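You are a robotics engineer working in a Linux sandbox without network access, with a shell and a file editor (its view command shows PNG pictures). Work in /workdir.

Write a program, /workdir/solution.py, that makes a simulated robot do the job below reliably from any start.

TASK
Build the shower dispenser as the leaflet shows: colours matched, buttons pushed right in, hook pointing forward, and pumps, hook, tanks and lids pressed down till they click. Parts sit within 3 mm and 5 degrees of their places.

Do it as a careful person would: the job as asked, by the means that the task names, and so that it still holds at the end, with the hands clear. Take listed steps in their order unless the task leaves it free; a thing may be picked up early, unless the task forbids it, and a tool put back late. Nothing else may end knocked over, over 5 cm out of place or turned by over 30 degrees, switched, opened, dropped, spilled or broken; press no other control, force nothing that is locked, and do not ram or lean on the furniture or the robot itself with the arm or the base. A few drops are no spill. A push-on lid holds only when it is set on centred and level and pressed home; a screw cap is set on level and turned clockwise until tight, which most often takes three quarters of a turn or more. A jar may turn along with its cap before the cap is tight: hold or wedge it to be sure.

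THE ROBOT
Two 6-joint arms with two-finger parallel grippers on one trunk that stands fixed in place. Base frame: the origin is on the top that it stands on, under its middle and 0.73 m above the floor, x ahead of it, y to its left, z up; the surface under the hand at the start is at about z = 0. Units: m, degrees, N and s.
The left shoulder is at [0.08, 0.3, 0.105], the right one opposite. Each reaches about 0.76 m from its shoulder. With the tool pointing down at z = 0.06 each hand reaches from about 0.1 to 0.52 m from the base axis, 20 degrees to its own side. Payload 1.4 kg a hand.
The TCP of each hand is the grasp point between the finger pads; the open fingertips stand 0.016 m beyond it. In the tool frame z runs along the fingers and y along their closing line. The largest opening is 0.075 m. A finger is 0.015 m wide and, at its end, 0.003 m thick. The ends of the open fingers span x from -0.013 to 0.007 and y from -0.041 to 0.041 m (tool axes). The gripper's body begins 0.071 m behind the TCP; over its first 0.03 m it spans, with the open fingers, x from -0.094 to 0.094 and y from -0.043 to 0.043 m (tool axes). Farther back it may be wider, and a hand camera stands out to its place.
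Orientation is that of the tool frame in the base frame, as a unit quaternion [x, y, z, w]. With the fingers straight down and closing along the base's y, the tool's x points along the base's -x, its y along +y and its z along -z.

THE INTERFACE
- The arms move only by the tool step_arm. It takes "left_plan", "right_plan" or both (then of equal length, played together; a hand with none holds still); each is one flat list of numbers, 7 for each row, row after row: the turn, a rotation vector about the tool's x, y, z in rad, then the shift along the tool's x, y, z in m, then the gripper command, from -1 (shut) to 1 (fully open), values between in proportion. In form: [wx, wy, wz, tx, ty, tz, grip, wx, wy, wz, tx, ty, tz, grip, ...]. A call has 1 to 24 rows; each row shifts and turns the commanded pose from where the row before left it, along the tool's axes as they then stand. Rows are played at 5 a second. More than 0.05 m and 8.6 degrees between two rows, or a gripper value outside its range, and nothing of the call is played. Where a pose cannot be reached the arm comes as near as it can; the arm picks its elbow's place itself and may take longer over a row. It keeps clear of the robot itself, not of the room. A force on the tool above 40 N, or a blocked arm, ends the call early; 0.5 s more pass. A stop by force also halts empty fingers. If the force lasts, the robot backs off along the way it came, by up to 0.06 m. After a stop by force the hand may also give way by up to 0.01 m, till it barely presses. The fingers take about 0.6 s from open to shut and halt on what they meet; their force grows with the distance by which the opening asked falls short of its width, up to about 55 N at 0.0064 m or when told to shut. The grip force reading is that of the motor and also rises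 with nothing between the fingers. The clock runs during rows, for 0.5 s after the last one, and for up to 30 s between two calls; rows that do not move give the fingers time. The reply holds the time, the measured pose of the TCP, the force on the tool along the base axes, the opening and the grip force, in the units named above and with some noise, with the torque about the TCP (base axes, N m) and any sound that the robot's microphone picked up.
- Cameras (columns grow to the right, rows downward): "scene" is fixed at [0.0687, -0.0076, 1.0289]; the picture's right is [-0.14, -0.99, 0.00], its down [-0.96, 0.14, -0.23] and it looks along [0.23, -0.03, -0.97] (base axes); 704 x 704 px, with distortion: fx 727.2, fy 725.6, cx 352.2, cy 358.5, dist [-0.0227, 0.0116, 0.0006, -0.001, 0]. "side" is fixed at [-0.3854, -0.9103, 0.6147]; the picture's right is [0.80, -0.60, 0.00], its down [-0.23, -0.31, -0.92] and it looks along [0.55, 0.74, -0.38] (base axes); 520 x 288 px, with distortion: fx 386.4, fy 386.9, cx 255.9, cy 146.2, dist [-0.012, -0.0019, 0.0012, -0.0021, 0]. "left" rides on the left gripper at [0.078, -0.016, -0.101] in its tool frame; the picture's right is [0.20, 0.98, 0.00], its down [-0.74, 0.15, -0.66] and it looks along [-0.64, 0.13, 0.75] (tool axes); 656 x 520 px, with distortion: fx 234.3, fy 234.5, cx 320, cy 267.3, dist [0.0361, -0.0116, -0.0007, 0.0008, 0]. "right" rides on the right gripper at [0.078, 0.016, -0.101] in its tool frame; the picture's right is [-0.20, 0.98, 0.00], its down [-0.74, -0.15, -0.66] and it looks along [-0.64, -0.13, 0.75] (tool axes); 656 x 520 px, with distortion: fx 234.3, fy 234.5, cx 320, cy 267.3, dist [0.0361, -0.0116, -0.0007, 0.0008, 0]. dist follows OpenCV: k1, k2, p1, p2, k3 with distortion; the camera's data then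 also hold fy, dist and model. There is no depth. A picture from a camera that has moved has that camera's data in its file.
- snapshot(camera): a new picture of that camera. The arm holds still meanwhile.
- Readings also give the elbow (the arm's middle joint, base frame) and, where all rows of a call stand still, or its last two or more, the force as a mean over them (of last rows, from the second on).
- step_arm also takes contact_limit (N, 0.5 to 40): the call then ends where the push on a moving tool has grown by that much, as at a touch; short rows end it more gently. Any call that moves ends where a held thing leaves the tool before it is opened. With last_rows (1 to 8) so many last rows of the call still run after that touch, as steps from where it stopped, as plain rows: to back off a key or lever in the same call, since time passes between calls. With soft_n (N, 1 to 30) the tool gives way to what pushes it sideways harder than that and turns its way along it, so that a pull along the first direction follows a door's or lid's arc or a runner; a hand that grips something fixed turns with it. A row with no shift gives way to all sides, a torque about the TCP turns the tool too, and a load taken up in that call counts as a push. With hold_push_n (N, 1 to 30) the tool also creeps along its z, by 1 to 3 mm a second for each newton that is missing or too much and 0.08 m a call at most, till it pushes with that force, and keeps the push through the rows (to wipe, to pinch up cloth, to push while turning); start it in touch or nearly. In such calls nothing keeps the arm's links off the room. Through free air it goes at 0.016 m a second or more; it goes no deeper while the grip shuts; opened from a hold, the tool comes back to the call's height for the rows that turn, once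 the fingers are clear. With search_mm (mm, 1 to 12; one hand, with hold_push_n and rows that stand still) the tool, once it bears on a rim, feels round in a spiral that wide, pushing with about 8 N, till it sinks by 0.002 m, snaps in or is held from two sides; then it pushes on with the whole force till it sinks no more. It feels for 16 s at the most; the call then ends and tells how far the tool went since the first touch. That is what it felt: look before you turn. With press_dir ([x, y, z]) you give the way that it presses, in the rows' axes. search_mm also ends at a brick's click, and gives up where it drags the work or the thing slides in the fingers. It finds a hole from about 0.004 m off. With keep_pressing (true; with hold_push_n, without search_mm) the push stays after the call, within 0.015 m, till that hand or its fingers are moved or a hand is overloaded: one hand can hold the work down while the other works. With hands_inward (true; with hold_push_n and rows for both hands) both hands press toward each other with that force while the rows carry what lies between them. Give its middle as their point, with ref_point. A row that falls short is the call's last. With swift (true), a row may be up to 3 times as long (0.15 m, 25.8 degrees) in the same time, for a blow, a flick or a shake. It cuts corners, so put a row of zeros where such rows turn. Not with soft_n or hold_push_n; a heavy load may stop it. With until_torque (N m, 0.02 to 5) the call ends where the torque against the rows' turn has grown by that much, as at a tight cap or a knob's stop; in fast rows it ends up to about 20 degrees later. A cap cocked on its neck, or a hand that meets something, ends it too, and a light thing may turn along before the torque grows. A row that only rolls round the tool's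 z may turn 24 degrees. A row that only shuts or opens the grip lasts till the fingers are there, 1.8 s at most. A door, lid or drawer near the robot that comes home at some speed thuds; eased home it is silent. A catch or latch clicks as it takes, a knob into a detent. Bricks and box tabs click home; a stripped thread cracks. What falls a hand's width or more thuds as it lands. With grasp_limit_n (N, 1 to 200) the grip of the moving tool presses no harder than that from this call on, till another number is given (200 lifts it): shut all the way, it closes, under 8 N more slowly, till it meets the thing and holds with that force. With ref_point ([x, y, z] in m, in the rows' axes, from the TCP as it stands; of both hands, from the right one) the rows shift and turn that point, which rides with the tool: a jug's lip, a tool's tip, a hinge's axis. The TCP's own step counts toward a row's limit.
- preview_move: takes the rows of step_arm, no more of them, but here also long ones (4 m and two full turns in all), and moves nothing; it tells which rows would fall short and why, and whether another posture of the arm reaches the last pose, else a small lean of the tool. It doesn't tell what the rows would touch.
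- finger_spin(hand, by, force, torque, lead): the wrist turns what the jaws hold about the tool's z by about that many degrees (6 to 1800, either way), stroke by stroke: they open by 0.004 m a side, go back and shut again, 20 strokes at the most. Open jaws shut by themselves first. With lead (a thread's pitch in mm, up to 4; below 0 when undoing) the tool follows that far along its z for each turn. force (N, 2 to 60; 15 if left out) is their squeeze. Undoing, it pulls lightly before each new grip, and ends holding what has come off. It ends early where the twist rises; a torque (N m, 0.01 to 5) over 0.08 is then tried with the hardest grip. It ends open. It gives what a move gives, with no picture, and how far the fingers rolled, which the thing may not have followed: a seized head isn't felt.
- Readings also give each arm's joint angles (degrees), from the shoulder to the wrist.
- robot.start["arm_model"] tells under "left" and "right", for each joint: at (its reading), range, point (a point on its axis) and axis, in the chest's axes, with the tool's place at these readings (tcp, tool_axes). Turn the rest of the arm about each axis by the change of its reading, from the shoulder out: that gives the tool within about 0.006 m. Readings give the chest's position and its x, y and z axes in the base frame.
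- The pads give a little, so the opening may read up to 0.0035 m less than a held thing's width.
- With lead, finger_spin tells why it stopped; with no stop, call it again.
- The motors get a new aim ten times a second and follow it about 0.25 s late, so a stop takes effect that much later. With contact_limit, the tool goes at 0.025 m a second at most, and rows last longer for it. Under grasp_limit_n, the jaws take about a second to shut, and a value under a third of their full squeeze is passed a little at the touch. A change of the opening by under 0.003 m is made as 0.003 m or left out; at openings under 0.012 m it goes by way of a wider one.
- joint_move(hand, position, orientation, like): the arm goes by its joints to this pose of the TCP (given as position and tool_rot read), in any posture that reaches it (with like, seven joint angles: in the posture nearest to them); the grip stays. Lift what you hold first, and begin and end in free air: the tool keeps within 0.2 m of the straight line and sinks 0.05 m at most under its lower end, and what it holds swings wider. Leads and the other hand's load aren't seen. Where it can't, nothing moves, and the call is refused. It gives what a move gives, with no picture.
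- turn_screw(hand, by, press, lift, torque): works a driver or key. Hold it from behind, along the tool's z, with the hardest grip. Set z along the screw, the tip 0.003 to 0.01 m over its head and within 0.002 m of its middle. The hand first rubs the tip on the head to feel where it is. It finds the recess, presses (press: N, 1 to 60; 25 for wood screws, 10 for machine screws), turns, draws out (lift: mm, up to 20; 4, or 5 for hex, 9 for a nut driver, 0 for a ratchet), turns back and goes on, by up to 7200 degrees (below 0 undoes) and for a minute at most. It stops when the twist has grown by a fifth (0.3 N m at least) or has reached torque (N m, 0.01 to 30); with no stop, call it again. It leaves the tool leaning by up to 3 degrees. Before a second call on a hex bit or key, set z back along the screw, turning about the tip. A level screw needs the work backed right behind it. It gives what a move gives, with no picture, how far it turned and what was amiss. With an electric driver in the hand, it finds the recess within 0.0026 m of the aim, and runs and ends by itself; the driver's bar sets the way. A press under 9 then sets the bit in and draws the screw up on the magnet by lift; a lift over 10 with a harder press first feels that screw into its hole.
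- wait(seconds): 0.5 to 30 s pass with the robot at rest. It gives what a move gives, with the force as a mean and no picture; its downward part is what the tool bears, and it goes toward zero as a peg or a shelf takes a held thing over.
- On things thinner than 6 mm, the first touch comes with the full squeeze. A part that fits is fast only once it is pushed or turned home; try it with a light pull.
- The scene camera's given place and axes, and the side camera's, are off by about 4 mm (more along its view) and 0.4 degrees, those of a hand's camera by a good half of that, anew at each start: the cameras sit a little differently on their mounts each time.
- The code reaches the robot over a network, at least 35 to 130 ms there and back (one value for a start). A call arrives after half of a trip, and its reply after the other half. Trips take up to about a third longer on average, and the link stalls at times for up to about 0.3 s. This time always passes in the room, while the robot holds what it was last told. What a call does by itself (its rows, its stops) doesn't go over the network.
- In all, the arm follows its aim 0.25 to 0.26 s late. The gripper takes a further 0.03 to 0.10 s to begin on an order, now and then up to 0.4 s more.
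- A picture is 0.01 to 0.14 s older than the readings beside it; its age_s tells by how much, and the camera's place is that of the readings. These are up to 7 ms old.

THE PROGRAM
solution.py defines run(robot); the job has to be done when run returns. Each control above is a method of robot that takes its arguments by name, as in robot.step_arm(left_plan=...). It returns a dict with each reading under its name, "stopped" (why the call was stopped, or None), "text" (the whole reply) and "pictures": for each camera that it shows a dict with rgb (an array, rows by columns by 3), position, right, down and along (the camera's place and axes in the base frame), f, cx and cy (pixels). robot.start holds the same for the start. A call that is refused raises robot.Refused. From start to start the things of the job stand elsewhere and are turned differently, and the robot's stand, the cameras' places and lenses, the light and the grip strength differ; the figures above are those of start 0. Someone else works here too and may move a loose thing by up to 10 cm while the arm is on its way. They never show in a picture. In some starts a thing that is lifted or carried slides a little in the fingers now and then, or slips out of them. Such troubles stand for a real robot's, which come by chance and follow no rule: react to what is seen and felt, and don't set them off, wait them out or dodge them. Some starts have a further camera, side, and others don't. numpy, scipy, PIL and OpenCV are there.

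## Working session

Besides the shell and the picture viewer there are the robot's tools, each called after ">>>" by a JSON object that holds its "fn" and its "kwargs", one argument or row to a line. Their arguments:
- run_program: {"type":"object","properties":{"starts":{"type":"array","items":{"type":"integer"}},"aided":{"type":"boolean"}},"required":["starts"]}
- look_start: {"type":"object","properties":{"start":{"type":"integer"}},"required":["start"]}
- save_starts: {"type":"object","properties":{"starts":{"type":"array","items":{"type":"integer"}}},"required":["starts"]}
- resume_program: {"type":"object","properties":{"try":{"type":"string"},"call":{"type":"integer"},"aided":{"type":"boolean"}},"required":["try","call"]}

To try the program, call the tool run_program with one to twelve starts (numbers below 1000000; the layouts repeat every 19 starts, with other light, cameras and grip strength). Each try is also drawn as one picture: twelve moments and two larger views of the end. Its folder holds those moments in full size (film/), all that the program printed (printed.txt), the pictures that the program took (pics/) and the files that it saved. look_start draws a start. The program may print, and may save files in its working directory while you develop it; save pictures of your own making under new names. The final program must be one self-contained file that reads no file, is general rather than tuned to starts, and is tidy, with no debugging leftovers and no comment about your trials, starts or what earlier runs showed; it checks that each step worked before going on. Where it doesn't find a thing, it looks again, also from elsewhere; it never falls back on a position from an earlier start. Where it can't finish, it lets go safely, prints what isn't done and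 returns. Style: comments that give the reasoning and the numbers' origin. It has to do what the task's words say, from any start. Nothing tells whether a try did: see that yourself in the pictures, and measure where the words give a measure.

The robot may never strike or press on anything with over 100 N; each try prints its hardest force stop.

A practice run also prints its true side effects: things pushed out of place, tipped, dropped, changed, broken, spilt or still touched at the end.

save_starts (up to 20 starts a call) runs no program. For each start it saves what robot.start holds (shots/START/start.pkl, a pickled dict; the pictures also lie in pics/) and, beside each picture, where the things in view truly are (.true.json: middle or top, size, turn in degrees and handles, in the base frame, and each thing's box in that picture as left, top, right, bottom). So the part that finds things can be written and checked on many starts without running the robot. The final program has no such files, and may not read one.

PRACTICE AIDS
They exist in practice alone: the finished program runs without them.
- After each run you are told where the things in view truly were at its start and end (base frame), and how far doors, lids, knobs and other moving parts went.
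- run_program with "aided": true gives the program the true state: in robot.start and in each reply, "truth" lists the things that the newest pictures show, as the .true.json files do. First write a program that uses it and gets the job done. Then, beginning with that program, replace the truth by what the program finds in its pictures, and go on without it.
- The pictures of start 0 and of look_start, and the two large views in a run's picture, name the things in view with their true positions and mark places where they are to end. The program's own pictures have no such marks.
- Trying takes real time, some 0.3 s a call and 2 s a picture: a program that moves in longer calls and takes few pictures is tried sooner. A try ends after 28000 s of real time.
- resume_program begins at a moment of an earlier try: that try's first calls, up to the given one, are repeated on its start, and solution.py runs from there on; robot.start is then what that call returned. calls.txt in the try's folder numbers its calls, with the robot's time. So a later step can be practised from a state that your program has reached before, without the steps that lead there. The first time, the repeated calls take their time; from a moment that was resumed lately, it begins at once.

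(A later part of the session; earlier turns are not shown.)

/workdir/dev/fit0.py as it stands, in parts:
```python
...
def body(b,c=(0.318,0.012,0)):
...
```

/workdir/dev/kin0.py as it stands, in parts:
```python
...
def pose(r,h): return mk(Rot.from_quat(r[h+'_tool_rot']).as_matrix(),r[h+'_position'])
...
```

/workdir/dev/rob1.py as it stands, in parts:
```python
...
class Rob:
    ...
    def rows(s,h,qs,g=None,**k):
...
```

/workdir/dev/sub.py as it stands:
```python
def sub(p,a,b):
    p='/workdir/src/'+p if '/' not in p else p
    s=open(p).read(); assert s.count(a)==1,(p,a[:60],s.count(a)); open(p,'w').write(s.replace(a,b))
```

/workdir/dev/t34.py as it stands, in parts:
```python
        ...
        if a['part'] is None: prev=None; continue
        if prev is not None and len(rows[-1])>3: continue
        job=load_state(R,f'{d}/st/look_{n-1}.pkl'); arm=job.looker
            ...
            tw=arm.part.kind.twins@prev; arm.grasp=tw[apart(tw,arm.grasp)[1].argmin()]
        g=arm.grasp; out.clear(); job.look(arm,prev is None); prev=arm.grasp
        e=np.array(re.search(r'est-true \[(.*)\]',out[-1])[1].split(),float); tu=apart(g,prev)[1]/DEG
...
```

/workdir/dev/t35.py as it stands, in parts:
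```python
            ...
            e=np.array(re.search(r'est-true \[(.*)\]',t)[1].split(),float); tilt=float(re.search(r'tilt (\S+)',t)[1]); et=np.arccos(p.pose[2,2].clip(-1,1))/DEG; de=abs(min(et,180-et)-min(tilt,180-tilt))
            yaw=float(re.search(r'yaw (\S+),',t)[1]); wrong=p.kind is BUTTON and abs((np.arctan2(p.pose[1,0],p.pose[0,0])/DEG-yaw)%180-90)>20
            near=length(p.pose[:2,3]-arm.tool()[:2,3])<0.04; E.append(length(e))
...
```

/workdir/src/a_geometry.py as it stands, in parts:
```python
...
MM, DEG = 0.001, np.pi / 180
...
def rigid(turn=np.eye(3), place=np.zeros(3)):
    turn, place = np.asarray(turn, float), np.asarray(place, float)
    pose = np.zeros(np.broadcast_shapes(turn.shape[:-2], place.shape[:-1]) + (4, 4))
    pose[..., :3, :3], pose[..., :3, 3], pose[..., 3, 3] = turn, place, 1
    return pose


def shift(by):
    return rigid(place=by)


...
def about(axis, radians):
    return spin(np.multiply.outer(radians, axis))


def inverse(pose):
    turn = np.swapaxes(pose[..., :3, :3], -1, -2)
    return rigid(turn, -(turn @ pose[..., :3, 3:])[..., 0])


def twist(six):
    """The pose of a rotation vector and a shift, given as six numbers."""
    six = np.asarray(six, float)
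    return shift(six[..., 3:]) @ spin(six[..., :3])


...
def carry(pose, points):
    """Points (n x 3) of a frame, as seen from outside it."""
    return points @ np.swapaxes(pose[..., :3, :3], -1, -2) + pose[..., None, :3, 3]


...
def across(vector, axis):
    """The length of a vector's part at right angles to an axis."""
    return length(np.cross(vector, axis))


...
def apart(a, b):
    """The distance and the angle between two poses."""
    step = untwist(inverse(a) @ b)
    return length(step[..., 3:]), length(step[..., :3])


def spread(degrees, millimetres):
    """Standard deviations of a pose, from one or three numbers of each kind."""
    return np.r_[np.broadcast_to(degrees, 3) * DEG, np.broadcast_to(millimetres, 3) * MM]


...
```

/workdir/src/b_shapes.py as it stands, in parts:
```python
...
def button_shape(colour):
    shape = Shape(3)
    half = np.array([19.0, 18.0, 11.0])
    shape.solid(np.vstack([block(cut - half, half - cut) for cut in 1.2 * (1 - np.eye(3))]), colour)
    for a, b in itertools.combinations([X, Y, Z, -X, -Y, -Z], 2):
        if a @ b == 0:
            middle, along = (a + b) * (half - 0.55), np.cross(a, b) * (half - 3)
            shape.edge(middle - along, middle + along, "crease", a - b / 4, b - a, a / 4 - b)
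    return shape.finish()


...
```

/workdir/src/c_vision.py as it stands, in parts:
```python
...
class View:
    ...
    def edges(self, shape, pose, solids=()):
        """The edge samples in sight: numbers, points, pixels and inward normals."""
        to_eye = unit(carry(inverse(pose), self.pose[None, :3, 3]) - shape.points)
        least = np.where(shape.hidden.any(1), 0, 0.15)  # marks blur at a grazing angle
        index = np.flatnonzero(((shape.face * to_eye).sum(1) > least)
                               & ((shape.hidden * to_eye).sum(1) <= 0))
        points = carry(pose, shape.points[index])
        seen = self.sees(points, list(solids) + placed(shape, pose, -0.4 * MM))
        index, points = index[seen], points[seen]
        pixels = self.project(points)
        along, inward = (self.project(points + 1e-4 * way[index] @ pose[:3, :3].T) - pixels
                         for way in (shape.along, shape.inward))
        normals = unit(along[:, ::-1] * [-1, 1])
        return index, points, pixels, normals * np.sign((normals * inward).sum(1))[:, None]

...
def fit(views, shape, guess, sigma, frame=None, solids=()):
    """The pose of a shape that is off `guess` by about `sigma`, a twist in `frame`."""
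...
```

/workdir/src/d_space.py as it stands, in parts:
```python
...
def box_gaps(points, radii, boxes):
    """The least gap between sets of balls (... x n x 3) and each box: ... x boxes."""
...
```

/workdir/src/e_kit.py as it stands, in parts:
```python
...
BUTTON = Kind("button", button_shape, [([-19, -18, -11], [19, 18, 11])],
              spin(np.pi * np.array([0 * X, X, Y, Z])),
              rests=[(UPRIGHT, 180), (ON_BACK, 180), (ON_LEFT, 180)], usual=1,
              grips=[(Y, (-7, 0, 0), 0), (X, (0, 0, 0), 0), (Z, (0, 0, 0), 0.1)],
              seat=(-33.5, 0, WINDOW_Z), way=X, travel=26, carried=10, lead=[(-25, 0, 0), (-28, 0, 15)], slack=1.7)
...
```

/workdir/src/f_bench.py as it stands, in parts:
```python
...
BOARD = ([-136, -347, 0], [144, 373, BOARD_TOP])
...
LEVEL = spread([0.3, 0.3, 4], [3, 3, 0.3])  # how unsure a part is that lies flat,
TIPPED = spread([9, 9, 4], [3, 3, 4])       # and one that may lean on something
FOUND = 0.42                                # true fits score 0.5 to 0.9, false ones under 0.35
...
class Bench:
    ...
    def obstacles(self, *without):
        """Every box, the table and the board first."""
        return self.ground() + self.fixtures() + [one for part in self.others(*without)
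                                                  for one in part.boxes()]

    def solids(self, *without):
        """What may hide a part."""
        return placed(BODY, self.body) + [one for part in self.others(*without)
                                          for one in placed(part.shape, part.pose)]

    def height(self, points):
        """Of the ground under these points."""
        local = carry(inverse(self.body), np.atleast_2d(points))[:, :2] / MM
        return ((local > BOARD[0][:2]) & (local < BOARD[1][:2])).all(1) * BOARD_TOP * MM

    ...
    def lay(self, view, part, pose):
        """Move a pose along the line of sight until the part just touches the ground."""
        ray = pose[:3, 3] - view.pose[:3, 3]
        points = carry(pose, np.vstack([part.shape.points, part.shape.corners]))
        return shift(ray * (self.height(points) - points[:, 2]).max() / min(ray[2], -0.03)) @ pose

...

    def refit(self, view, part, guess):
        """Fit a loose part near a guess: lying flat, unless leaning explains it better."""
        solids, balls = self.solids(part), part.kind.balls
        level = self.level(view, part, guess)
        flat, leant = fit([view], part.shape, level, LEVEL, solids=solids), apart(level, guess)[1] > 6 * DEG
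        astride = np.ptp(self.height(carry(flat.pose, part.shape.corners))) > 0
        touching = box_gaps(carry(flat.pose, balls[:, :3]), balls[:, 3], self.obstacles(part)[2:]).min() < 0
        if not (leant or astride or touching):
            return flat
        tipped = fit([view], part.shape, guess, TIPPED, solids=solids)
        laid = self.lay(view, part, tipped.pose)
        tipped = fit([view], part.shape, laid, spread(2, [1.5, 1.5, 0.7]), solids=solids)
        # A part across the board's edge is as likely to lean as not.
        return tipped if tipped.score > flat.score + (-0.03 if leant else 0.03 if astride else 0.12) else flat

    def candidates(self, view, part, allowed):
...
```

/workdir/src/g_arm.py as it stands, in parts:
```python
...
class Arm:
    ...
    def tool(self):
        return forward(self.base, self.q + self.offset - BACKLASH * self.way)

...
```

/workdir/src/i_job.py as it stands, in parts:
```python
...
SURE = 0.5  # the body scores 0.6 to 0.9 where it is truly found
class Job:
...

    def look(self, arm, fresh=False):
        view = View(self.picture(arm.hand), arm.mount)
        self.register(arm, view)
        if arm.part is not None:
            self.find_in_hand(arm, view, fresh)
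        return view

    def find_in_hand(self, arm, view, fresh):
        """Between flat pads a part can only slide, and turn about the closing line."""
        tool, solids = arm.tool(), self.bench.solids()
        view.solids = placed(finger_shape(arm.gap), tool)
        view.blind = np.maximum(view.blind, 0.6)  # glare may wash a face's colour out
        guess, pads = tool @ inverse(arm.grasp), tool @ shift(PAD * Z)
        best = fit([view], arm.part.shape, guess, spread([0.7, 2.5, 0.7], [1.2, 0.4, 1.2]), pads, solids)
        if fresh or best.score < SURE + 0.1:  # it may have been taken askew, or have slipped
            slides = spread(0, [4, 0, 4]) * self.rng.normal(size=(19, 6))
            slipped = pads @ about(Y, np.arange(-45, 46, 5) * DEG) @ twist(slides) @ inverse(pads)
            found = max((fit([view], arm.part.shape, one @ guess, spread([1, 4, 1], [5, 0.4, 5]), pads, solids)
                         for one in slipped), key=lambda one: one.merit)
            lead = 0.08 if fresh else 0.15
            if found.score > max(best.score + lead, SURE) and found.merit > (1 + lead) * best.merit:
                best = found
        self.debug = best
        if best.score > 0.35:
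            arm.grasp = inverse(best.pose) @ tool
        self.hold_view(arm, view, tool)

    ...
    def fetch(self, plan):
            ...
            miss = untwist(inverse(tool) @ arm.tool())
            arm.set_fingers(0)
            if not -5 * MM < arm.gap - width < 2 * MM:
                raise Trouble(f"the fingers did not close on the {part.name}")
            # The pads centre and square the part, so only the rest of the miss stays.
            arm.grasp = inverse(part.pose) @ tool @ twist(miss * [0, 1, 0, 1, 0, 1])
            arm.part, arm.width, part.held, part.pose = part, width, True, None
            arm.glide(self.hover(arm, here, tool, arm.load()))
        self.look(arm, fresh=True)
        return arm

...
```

View /workdir/v/a.png

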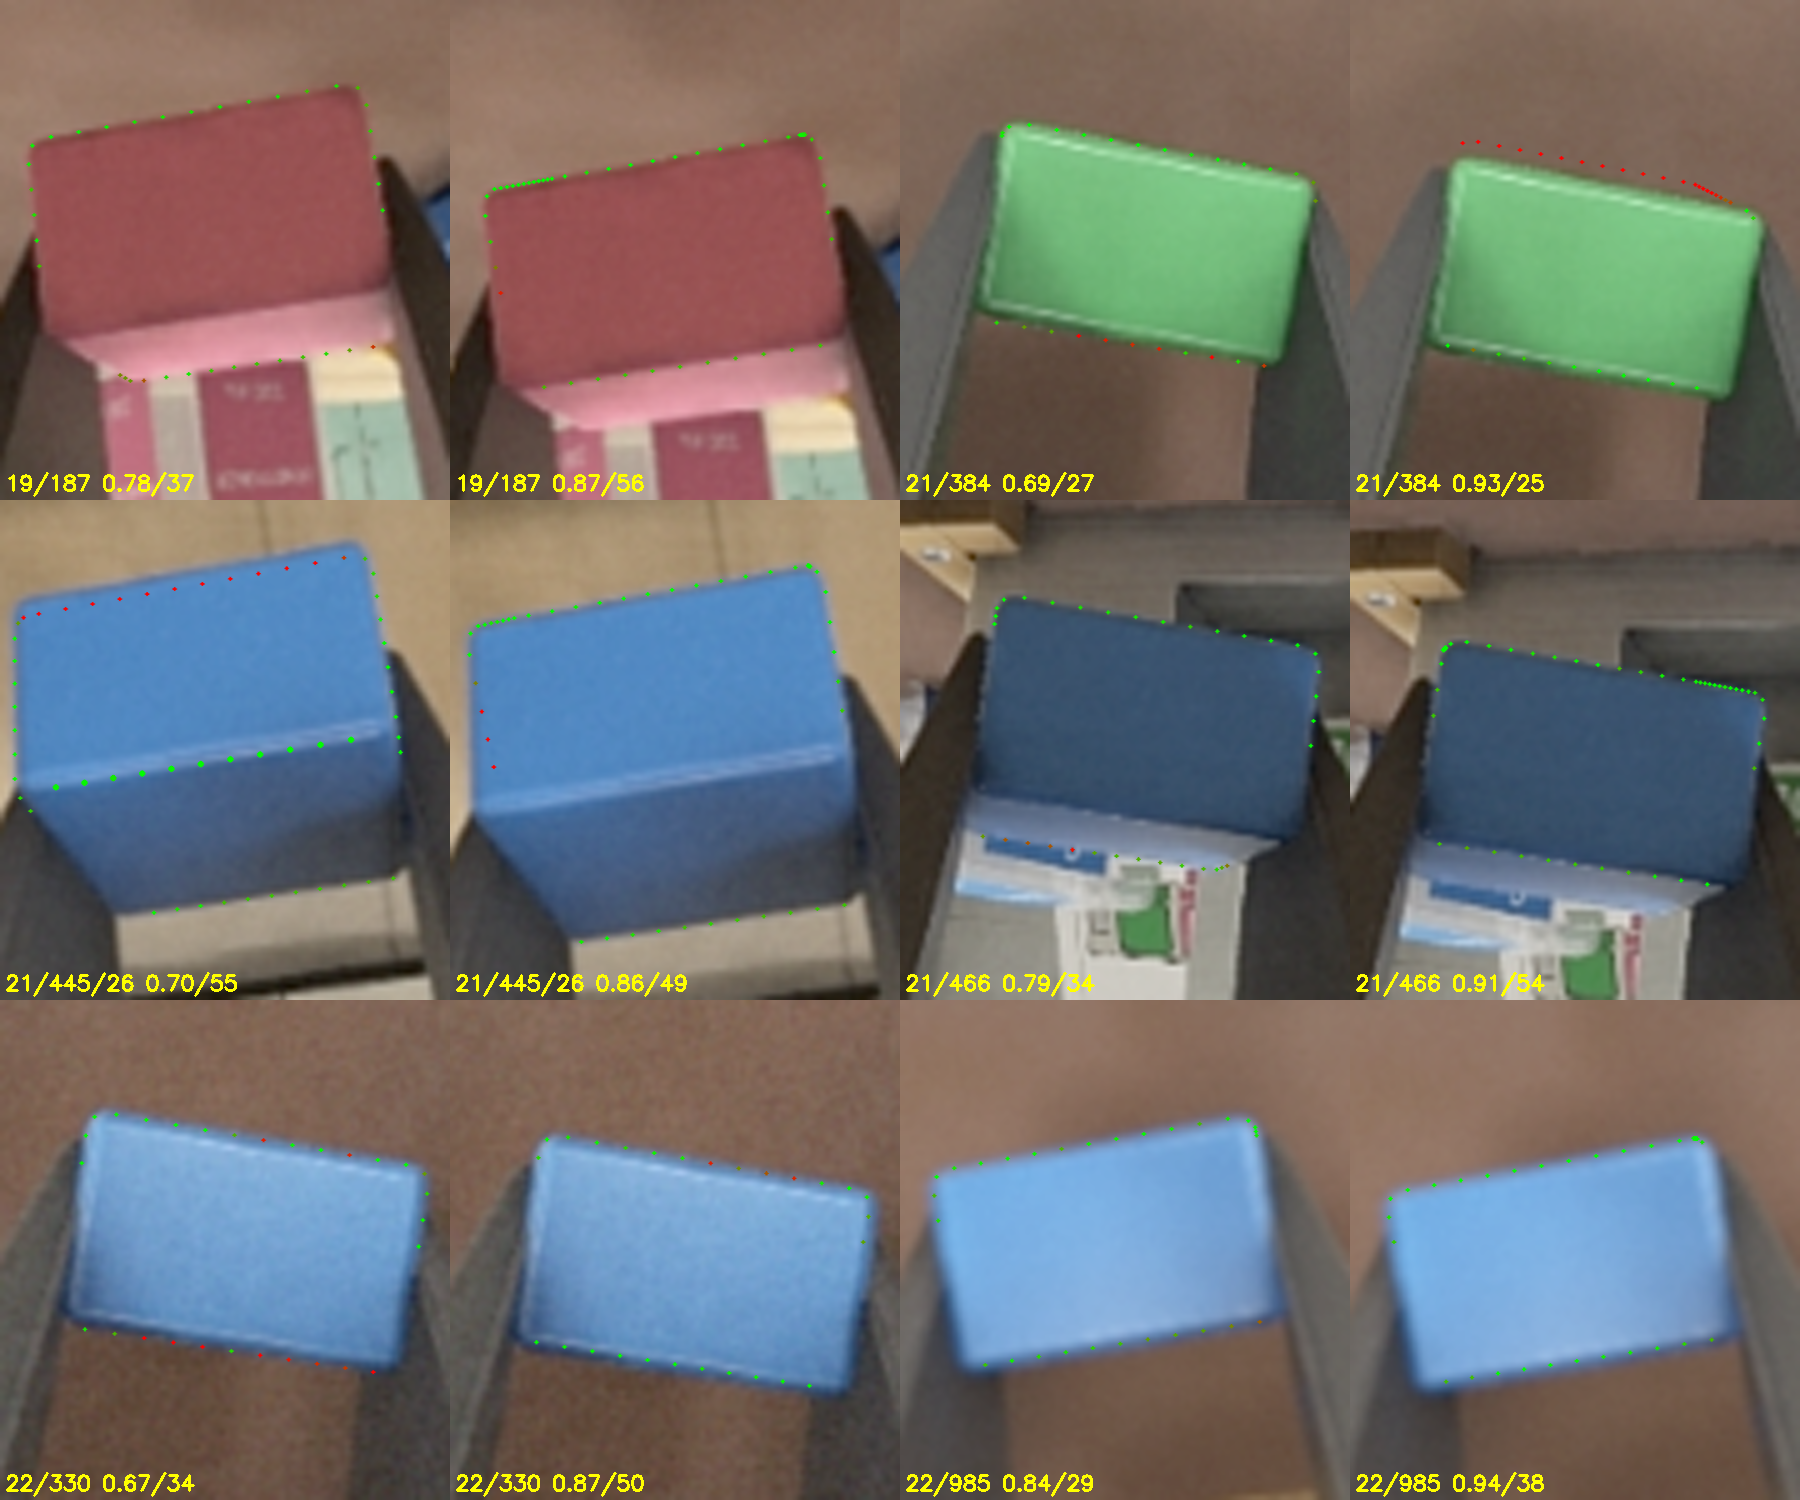

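```bash
cd /workdir/dev && python3 - <<'EOF'
from sub import sub
sub('b_shapes.py','''"crease", a - b / 4, b - a, a / 4 - b)''','''"crease", a - b / 9, b - a, a / 9 - b)''')
sub('c_vision.py','''        index = np.flatnonzero(((shape.face * to_eye).sum(1) > least)
                               & ((shape.hidden * to_eye).sum(1) <= 0))
''','''        # An edge seen end on covers few pixels, so it keeps only as few of its samples.
        kept = np.arange(len(least)) * 0.618 % 1 < 1.25 * across(shape.along, to_eye)
        index = np.flatnonzero(kept & ((shape.face * to_eye).sum(1) > least)
                               & ((shape.hidden * to_eye).sum(1) <= 0))
''')
sub('i_job.py','''        best = fit([view], arm.part.shape, guess, spread([0.7, 2.5, 0.7], [1.2, 0.4, 1.2]), pads, solids)
        if fresh or best.score < SURE + 0.1:  # it may have been taken askew, or have slipped
            slides = spread(0, [4, 0, 4]) * self.rng.normal(size=(19, 6))
            slipped = pads @ about(Y, np.arange(-45, 46, 5) * DEG) @ twist(slides) @ inverse(pads)
            found = max((fit([view], arm.part.shape, one @ guess, spread([1, 4, 1], [5, 0.4, 5]), pads, solids)
                         for one in slipped), key=lambda one: one.merit)
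            lead = 0.08 if fresh else 0.15
            if found.score > max(best.score + lead, SURE) and found.merit > (1 + lead) * best.merit:
                best = found
''','''
        def near(pose, degrees, millimetres):
            sigma = spread([0.6, degrees, 0.6], [millimetres, 0.4, millimetres])
            return fit([view], arm.part.shape, pose, sigma, pads, solids)

        best = near(guess, 1.3, 1.2)
        if doubtful or best.score < SURE + 0.05:  # it may have been taken askew, or have slipped
            slides = spread(0, [3, 0, 3]) * self.rng.normal(size=(19, 6))
            slipped = pads @ about(Y, np.arange(-45, 46, 5) * DEG) @ twist(slides) @ inverse(pads)
            rough = sorted((near(one @ guess, 3, 5) for one in slipped), key=lambda one: -one.merit)
            found = max((near(one.pose, 3, 2.5) for one in rough[:6]), key=lambda one: one.merit)
            lead = 0.05 if doubtful else 0.17
            if found.score > max(best.score + lead, SURE) and found.merit > (1 + lead) * best.merit:
                best = found
''')
sub('i_job.py','def look(self, arm, fresh=False):','def look(self, arm, doubtful=False):')
sub('i_job.py','self.find_in_hand(arm, view, fresh)','self.find_in_hand(arm, view, doubtful)')
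sub('i_job.py','def find_in_hand(self, arm, view, fresh):','def find_in_hand(self, arm, view, doubtful):')
sub('i_job.py','self.look(arm, fresh=True)','self.look(arm, doubtful=self.bench.may_lean(part, here.pose))')
sub('f_bench.py','''        solids, balls = self.solids(part), part.kind.balls
        level = self.level(view, part, guess)
        flat, leant = fit([view], part.shape, level, LEVEL, solids=solids), apart(level, guess)[1] > 6 * DEG
        astride = np.ptp(self.height(carry(flat.pose, part.shape.corners))) > 0
        touching = box_gaps(carry(flat.pose, balls[:, :3]), balls[:, 3], self.obstacles(part)[2:]).min() < 0
        if not (leant or astride or touching):
            return flat
        tipped = fit([view], part.shape, guess, TIPPED, solids=solids)
        laid = self.lay(view, part, tipped.pose)
        tipped = fit([view], part.shape, laid, spread(2, [1.5, 1.5, 0.7]), solids=solids)
        # A part across the board's edge is as likely to lean as not.
        return tipped if tipped.score > flat.score + (-0.03 if leant else 0.03 if astride else 0.12) else flat
''','''        solids, level = self.solids(part), self.level(view, part, guess)
        flat = fit([view], part.shape, level, LEVEL, solids=solids)
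        if not self.may_lean(part, flat.pose):
            return flat
        starts, outward = [guess], self.over_edge(part, flat.pose)
        if outward is not None:
            tilts = about(np.cross(Z, outward), np.array([10, 20, 30]) * DEG)
            starts += [self.lay(view, part, shift(flat.pose[:3, 3]) @ tilt @ rigid(flat.pose[:3, :3]))
                       for tilt in tilts]
        rough = (fit([view], part.shape, start, TIPPED, solids=solids) for start in starts)
        tipped = max((fit([view], part.shape, self.lay(view, part, one.pose), spread(2, [1.5, 1.5, 0.7]), solids=solids)
                      for one in rough), key=lambda one: one.merit)
        # A part across the board's edge is as likely to lean as not, and one that leant will still do so.
        lead = -0.03 if apart(level, guess)[1] > 6 * DEG else 0.12 if outward is None else 0.03
        return tipped if tipped.score > flat.score + lead else flat
''')
sub('f_bench.py','''    def refit(self, view, part, guess):''','''    def over_edge(self, part, pose):
        """The way off the board, if a part lies across its edge or within 6 mm outside it."""
        beyond = (carry(inverse(self.body) @ pose, part.shape.corners)[:, None, :2] / MM
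                  - np.array(BOARD)[:, :2]) * [[-1], [1]]
        if beyond.max() > 0 and beyond.max((1, 2)).min() < 6:
            return self.body[:3, :3] @ [-X, -Y, X, Y][beyond.max(0).argmax()]

    def may_lean(self, part, pose):
        balls = part.kind.balls
        touching = box_gaps(carry(pose, balls[:, :3]), balls[:, 3], self.obstacles(part)[2:]).min() < 0
        return touching or self.over_edge(part, pose) is not None

    def refit(self, view, part, guess):''')
sub('f_bench.py','''TIPPED = spread([9, 9, 4], [3, 3, 4]) ''','''TIPPED = spread([7, 7, 4], [3, 3, 4]) ''')
sub('/workdir/dev/t34.py',"job.look(arm,prev is None);","job.look(arm,prev is None and (arm.tool()[1,3]-job.bench.body[1,3]<-0.335 or arm.tool()[0,3]-job.bench.body[0,3]>0.125));")
sub('/workdir/dev/t34.py',"len(rows[-1])>3","len(rows[-1])>8")
sub('/workdir/dev/t35.py',"wrong=p.kind is BUTTON and","wrong=p.kind is BUTTON and tilt<10 and")
EOF
(python3 t34.py ../runs/014_start19 ../runs/014_start21 ../runs/014_start22 | grep "(\|J" > /tmp/o1 &  python3 t35.py ../runs/014_start19 ../runs/014_start21 ../runs/014_start22; wait; cat /tmp/o1); cat det.py
```

```text
19 41 True 0.90/17 pink lid [-7.3 -1.1  0.8] 2/0 
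19 228 False 0.62/9 *blue button [-6.1 -0.6 -0.1] 0/0 YAW ['pink lid -1.00']
19 232 False 0.77/9 *blue button [-5.  -0.7 -0.2] 0/0 YAW ['pink lid -1.00']
19 236 False 0.67/11 *blue button [-4.  -1.  -0.1] 0/0 YAW ['pink lid -1.00']
19 244 False 0.55/12 *blue button [-3.4 -0.6 -0.1] 0/0 YAW ['pink lid -1.00']
19 248 True 0.76/10 *blue button [-7.3  1.4 -0.2] 0/0 YAW ['pink lid -1.00']
19 403 True 0.74/180 green button [ 1.9 -0.4  0.8] 3/0 YAW 
19 430 True 0.80/27 *green button [ 4.   0.6 -0.2] 0/0 
46 [1.11 4.09]
21 100 True 0.71/61  ['pink tank -1.00']
21 200 True 0.66/96  ['pink tank -1.00']
46 [1.05 2.28]
31 [1.08 1.9 ]
19 blue button 220:0.80(3mm) 222:0.83
19 blue button 253:0.88 256:0.75(3mm) 263:0.78 267:0.81 272:0.74 278:0.82 283:0.90 289:0.88
19 green button 436:0.83(6mm)J3 438:0.69
21 pump 49:0.77J15 52:0.78 54:0.77
21 pump 65:0.82 68:0.85 74:0.81 77:0.81(3mm)
21 blue button 445:0.74(9mm)(9°)J34 448:0.74(8mm)(9°)
22 pump 63:0.82 66:0.81 69:0.75 74:0.77(3mm)
22 pump 117:0.81 120:0.83 123:0.81 126:0.81(3mm)
22 pump 152:0.83 154:0.78(3mm)
22 pink button 607:0.88 610:0.71(3mm) 616:0.61 621:0.58 626:0.77 631:0.61 636:0.68 641:0.67
22 blue button 795:0.81 797:0.72J3 799:0.75 804:0.77 813:0.75 818:0.78 823:0.74(8mm) 828:0.72
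22 blue button 985:0.84 988:0.79 993:0.70(7mm)(17°)J18 999:0.55(7mm)(17°) 1007:0.56(8mm)(18°) 1012:0.50(7mm)(11°) 1022:0.50(8mm)(14°) 1027:0.83(10°)J28
from load import *
import rec
def truthname(p): return {'pump':'pump unit','hook':'flannel hook'}.get(p.kind.name)
def match(p,T):
    return [t for t in T if (t['name']==truthname(p)) or (p.colour and t['name'].startswith(p.colour) and t['name'].endswith(p.kind.name))]
def centre(p,pose=None):
    pose=p.pose if pose is None else pose
    return carry(pose,np.array([[-0.0125,0,0.0015]]))[0] if p.kind is HOOK else pose[:3,3]
def scene_pic(a):
    if '006_' in a: return [p for p in pickle.load(open(a+'/log.pkl','rb'))['pics'] if p['cam']=='scene'][0]['pic'],int(a.split('start')[1])%19
    if '/' in a:
        f=open(a+'/log.pkl','rb')
        while True:
            n,k,r=pickle.load(f)
            if n=='snapshot' and k['camera']=='scene': return rec.unpack(r)['pictures']['scene'],int(a.split('start')[1])%19
    return pickle.load(open(f'../shots/{a}/start.pkl','rb'))['pictures']['scene'],int(a)
def setup(a):
    pic,s=scene_pic(a); T=json.load(open(f'../shots/{s}/pics/000_scene.true.json'))['things']
    v=View(pic,given_pose(pic)); b=Bench()
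    assert b.find_body(v)
    b.body=shift(np.array([t for t in T if t['name']=='dispenser body'][0]['centre'])*[1,1,0])
    f=b.locate(v,spread(0.5,[8,8,8]),v.pose); v.pose=b.body@inverse(f.pose)@v.pose
    b.find_surroundings(v); return v,b,T,s
def topdown(v,b,w=1000):
    im=overlay(v,[(BODY,b.body)]+([(LEAFLET,b.leaflet)] if b.leaflet is not None else [])+[(p.shape,p.pose) for p in b.others()],2)
    g=np.stack(np.meshgrid(np.linspace(0.6,0.05,int(w*.55)),np.linspace(0.5,-0.5,w),indexing='ij'),-1)+[0,b.body[1,3]]; g=np.concatenate([g,np.full(g.shape[:2]+(1,),0.012)],-1)
    return sample(im,v.project(g)*2+0.5)
```

```bash
cd /workdir && wc -l src/*.py
```

```text
  164 src/a_geometry.py
  199 src/b_shapes.py
  262 src/c_vision.py
   98 src/d_space.py
  104 src/e_kit.py
  225 src/f_bench.py
  227 src/g_arm.py
  196 src/h_plan.py
  396 src/i_job.py
 1871 total
```

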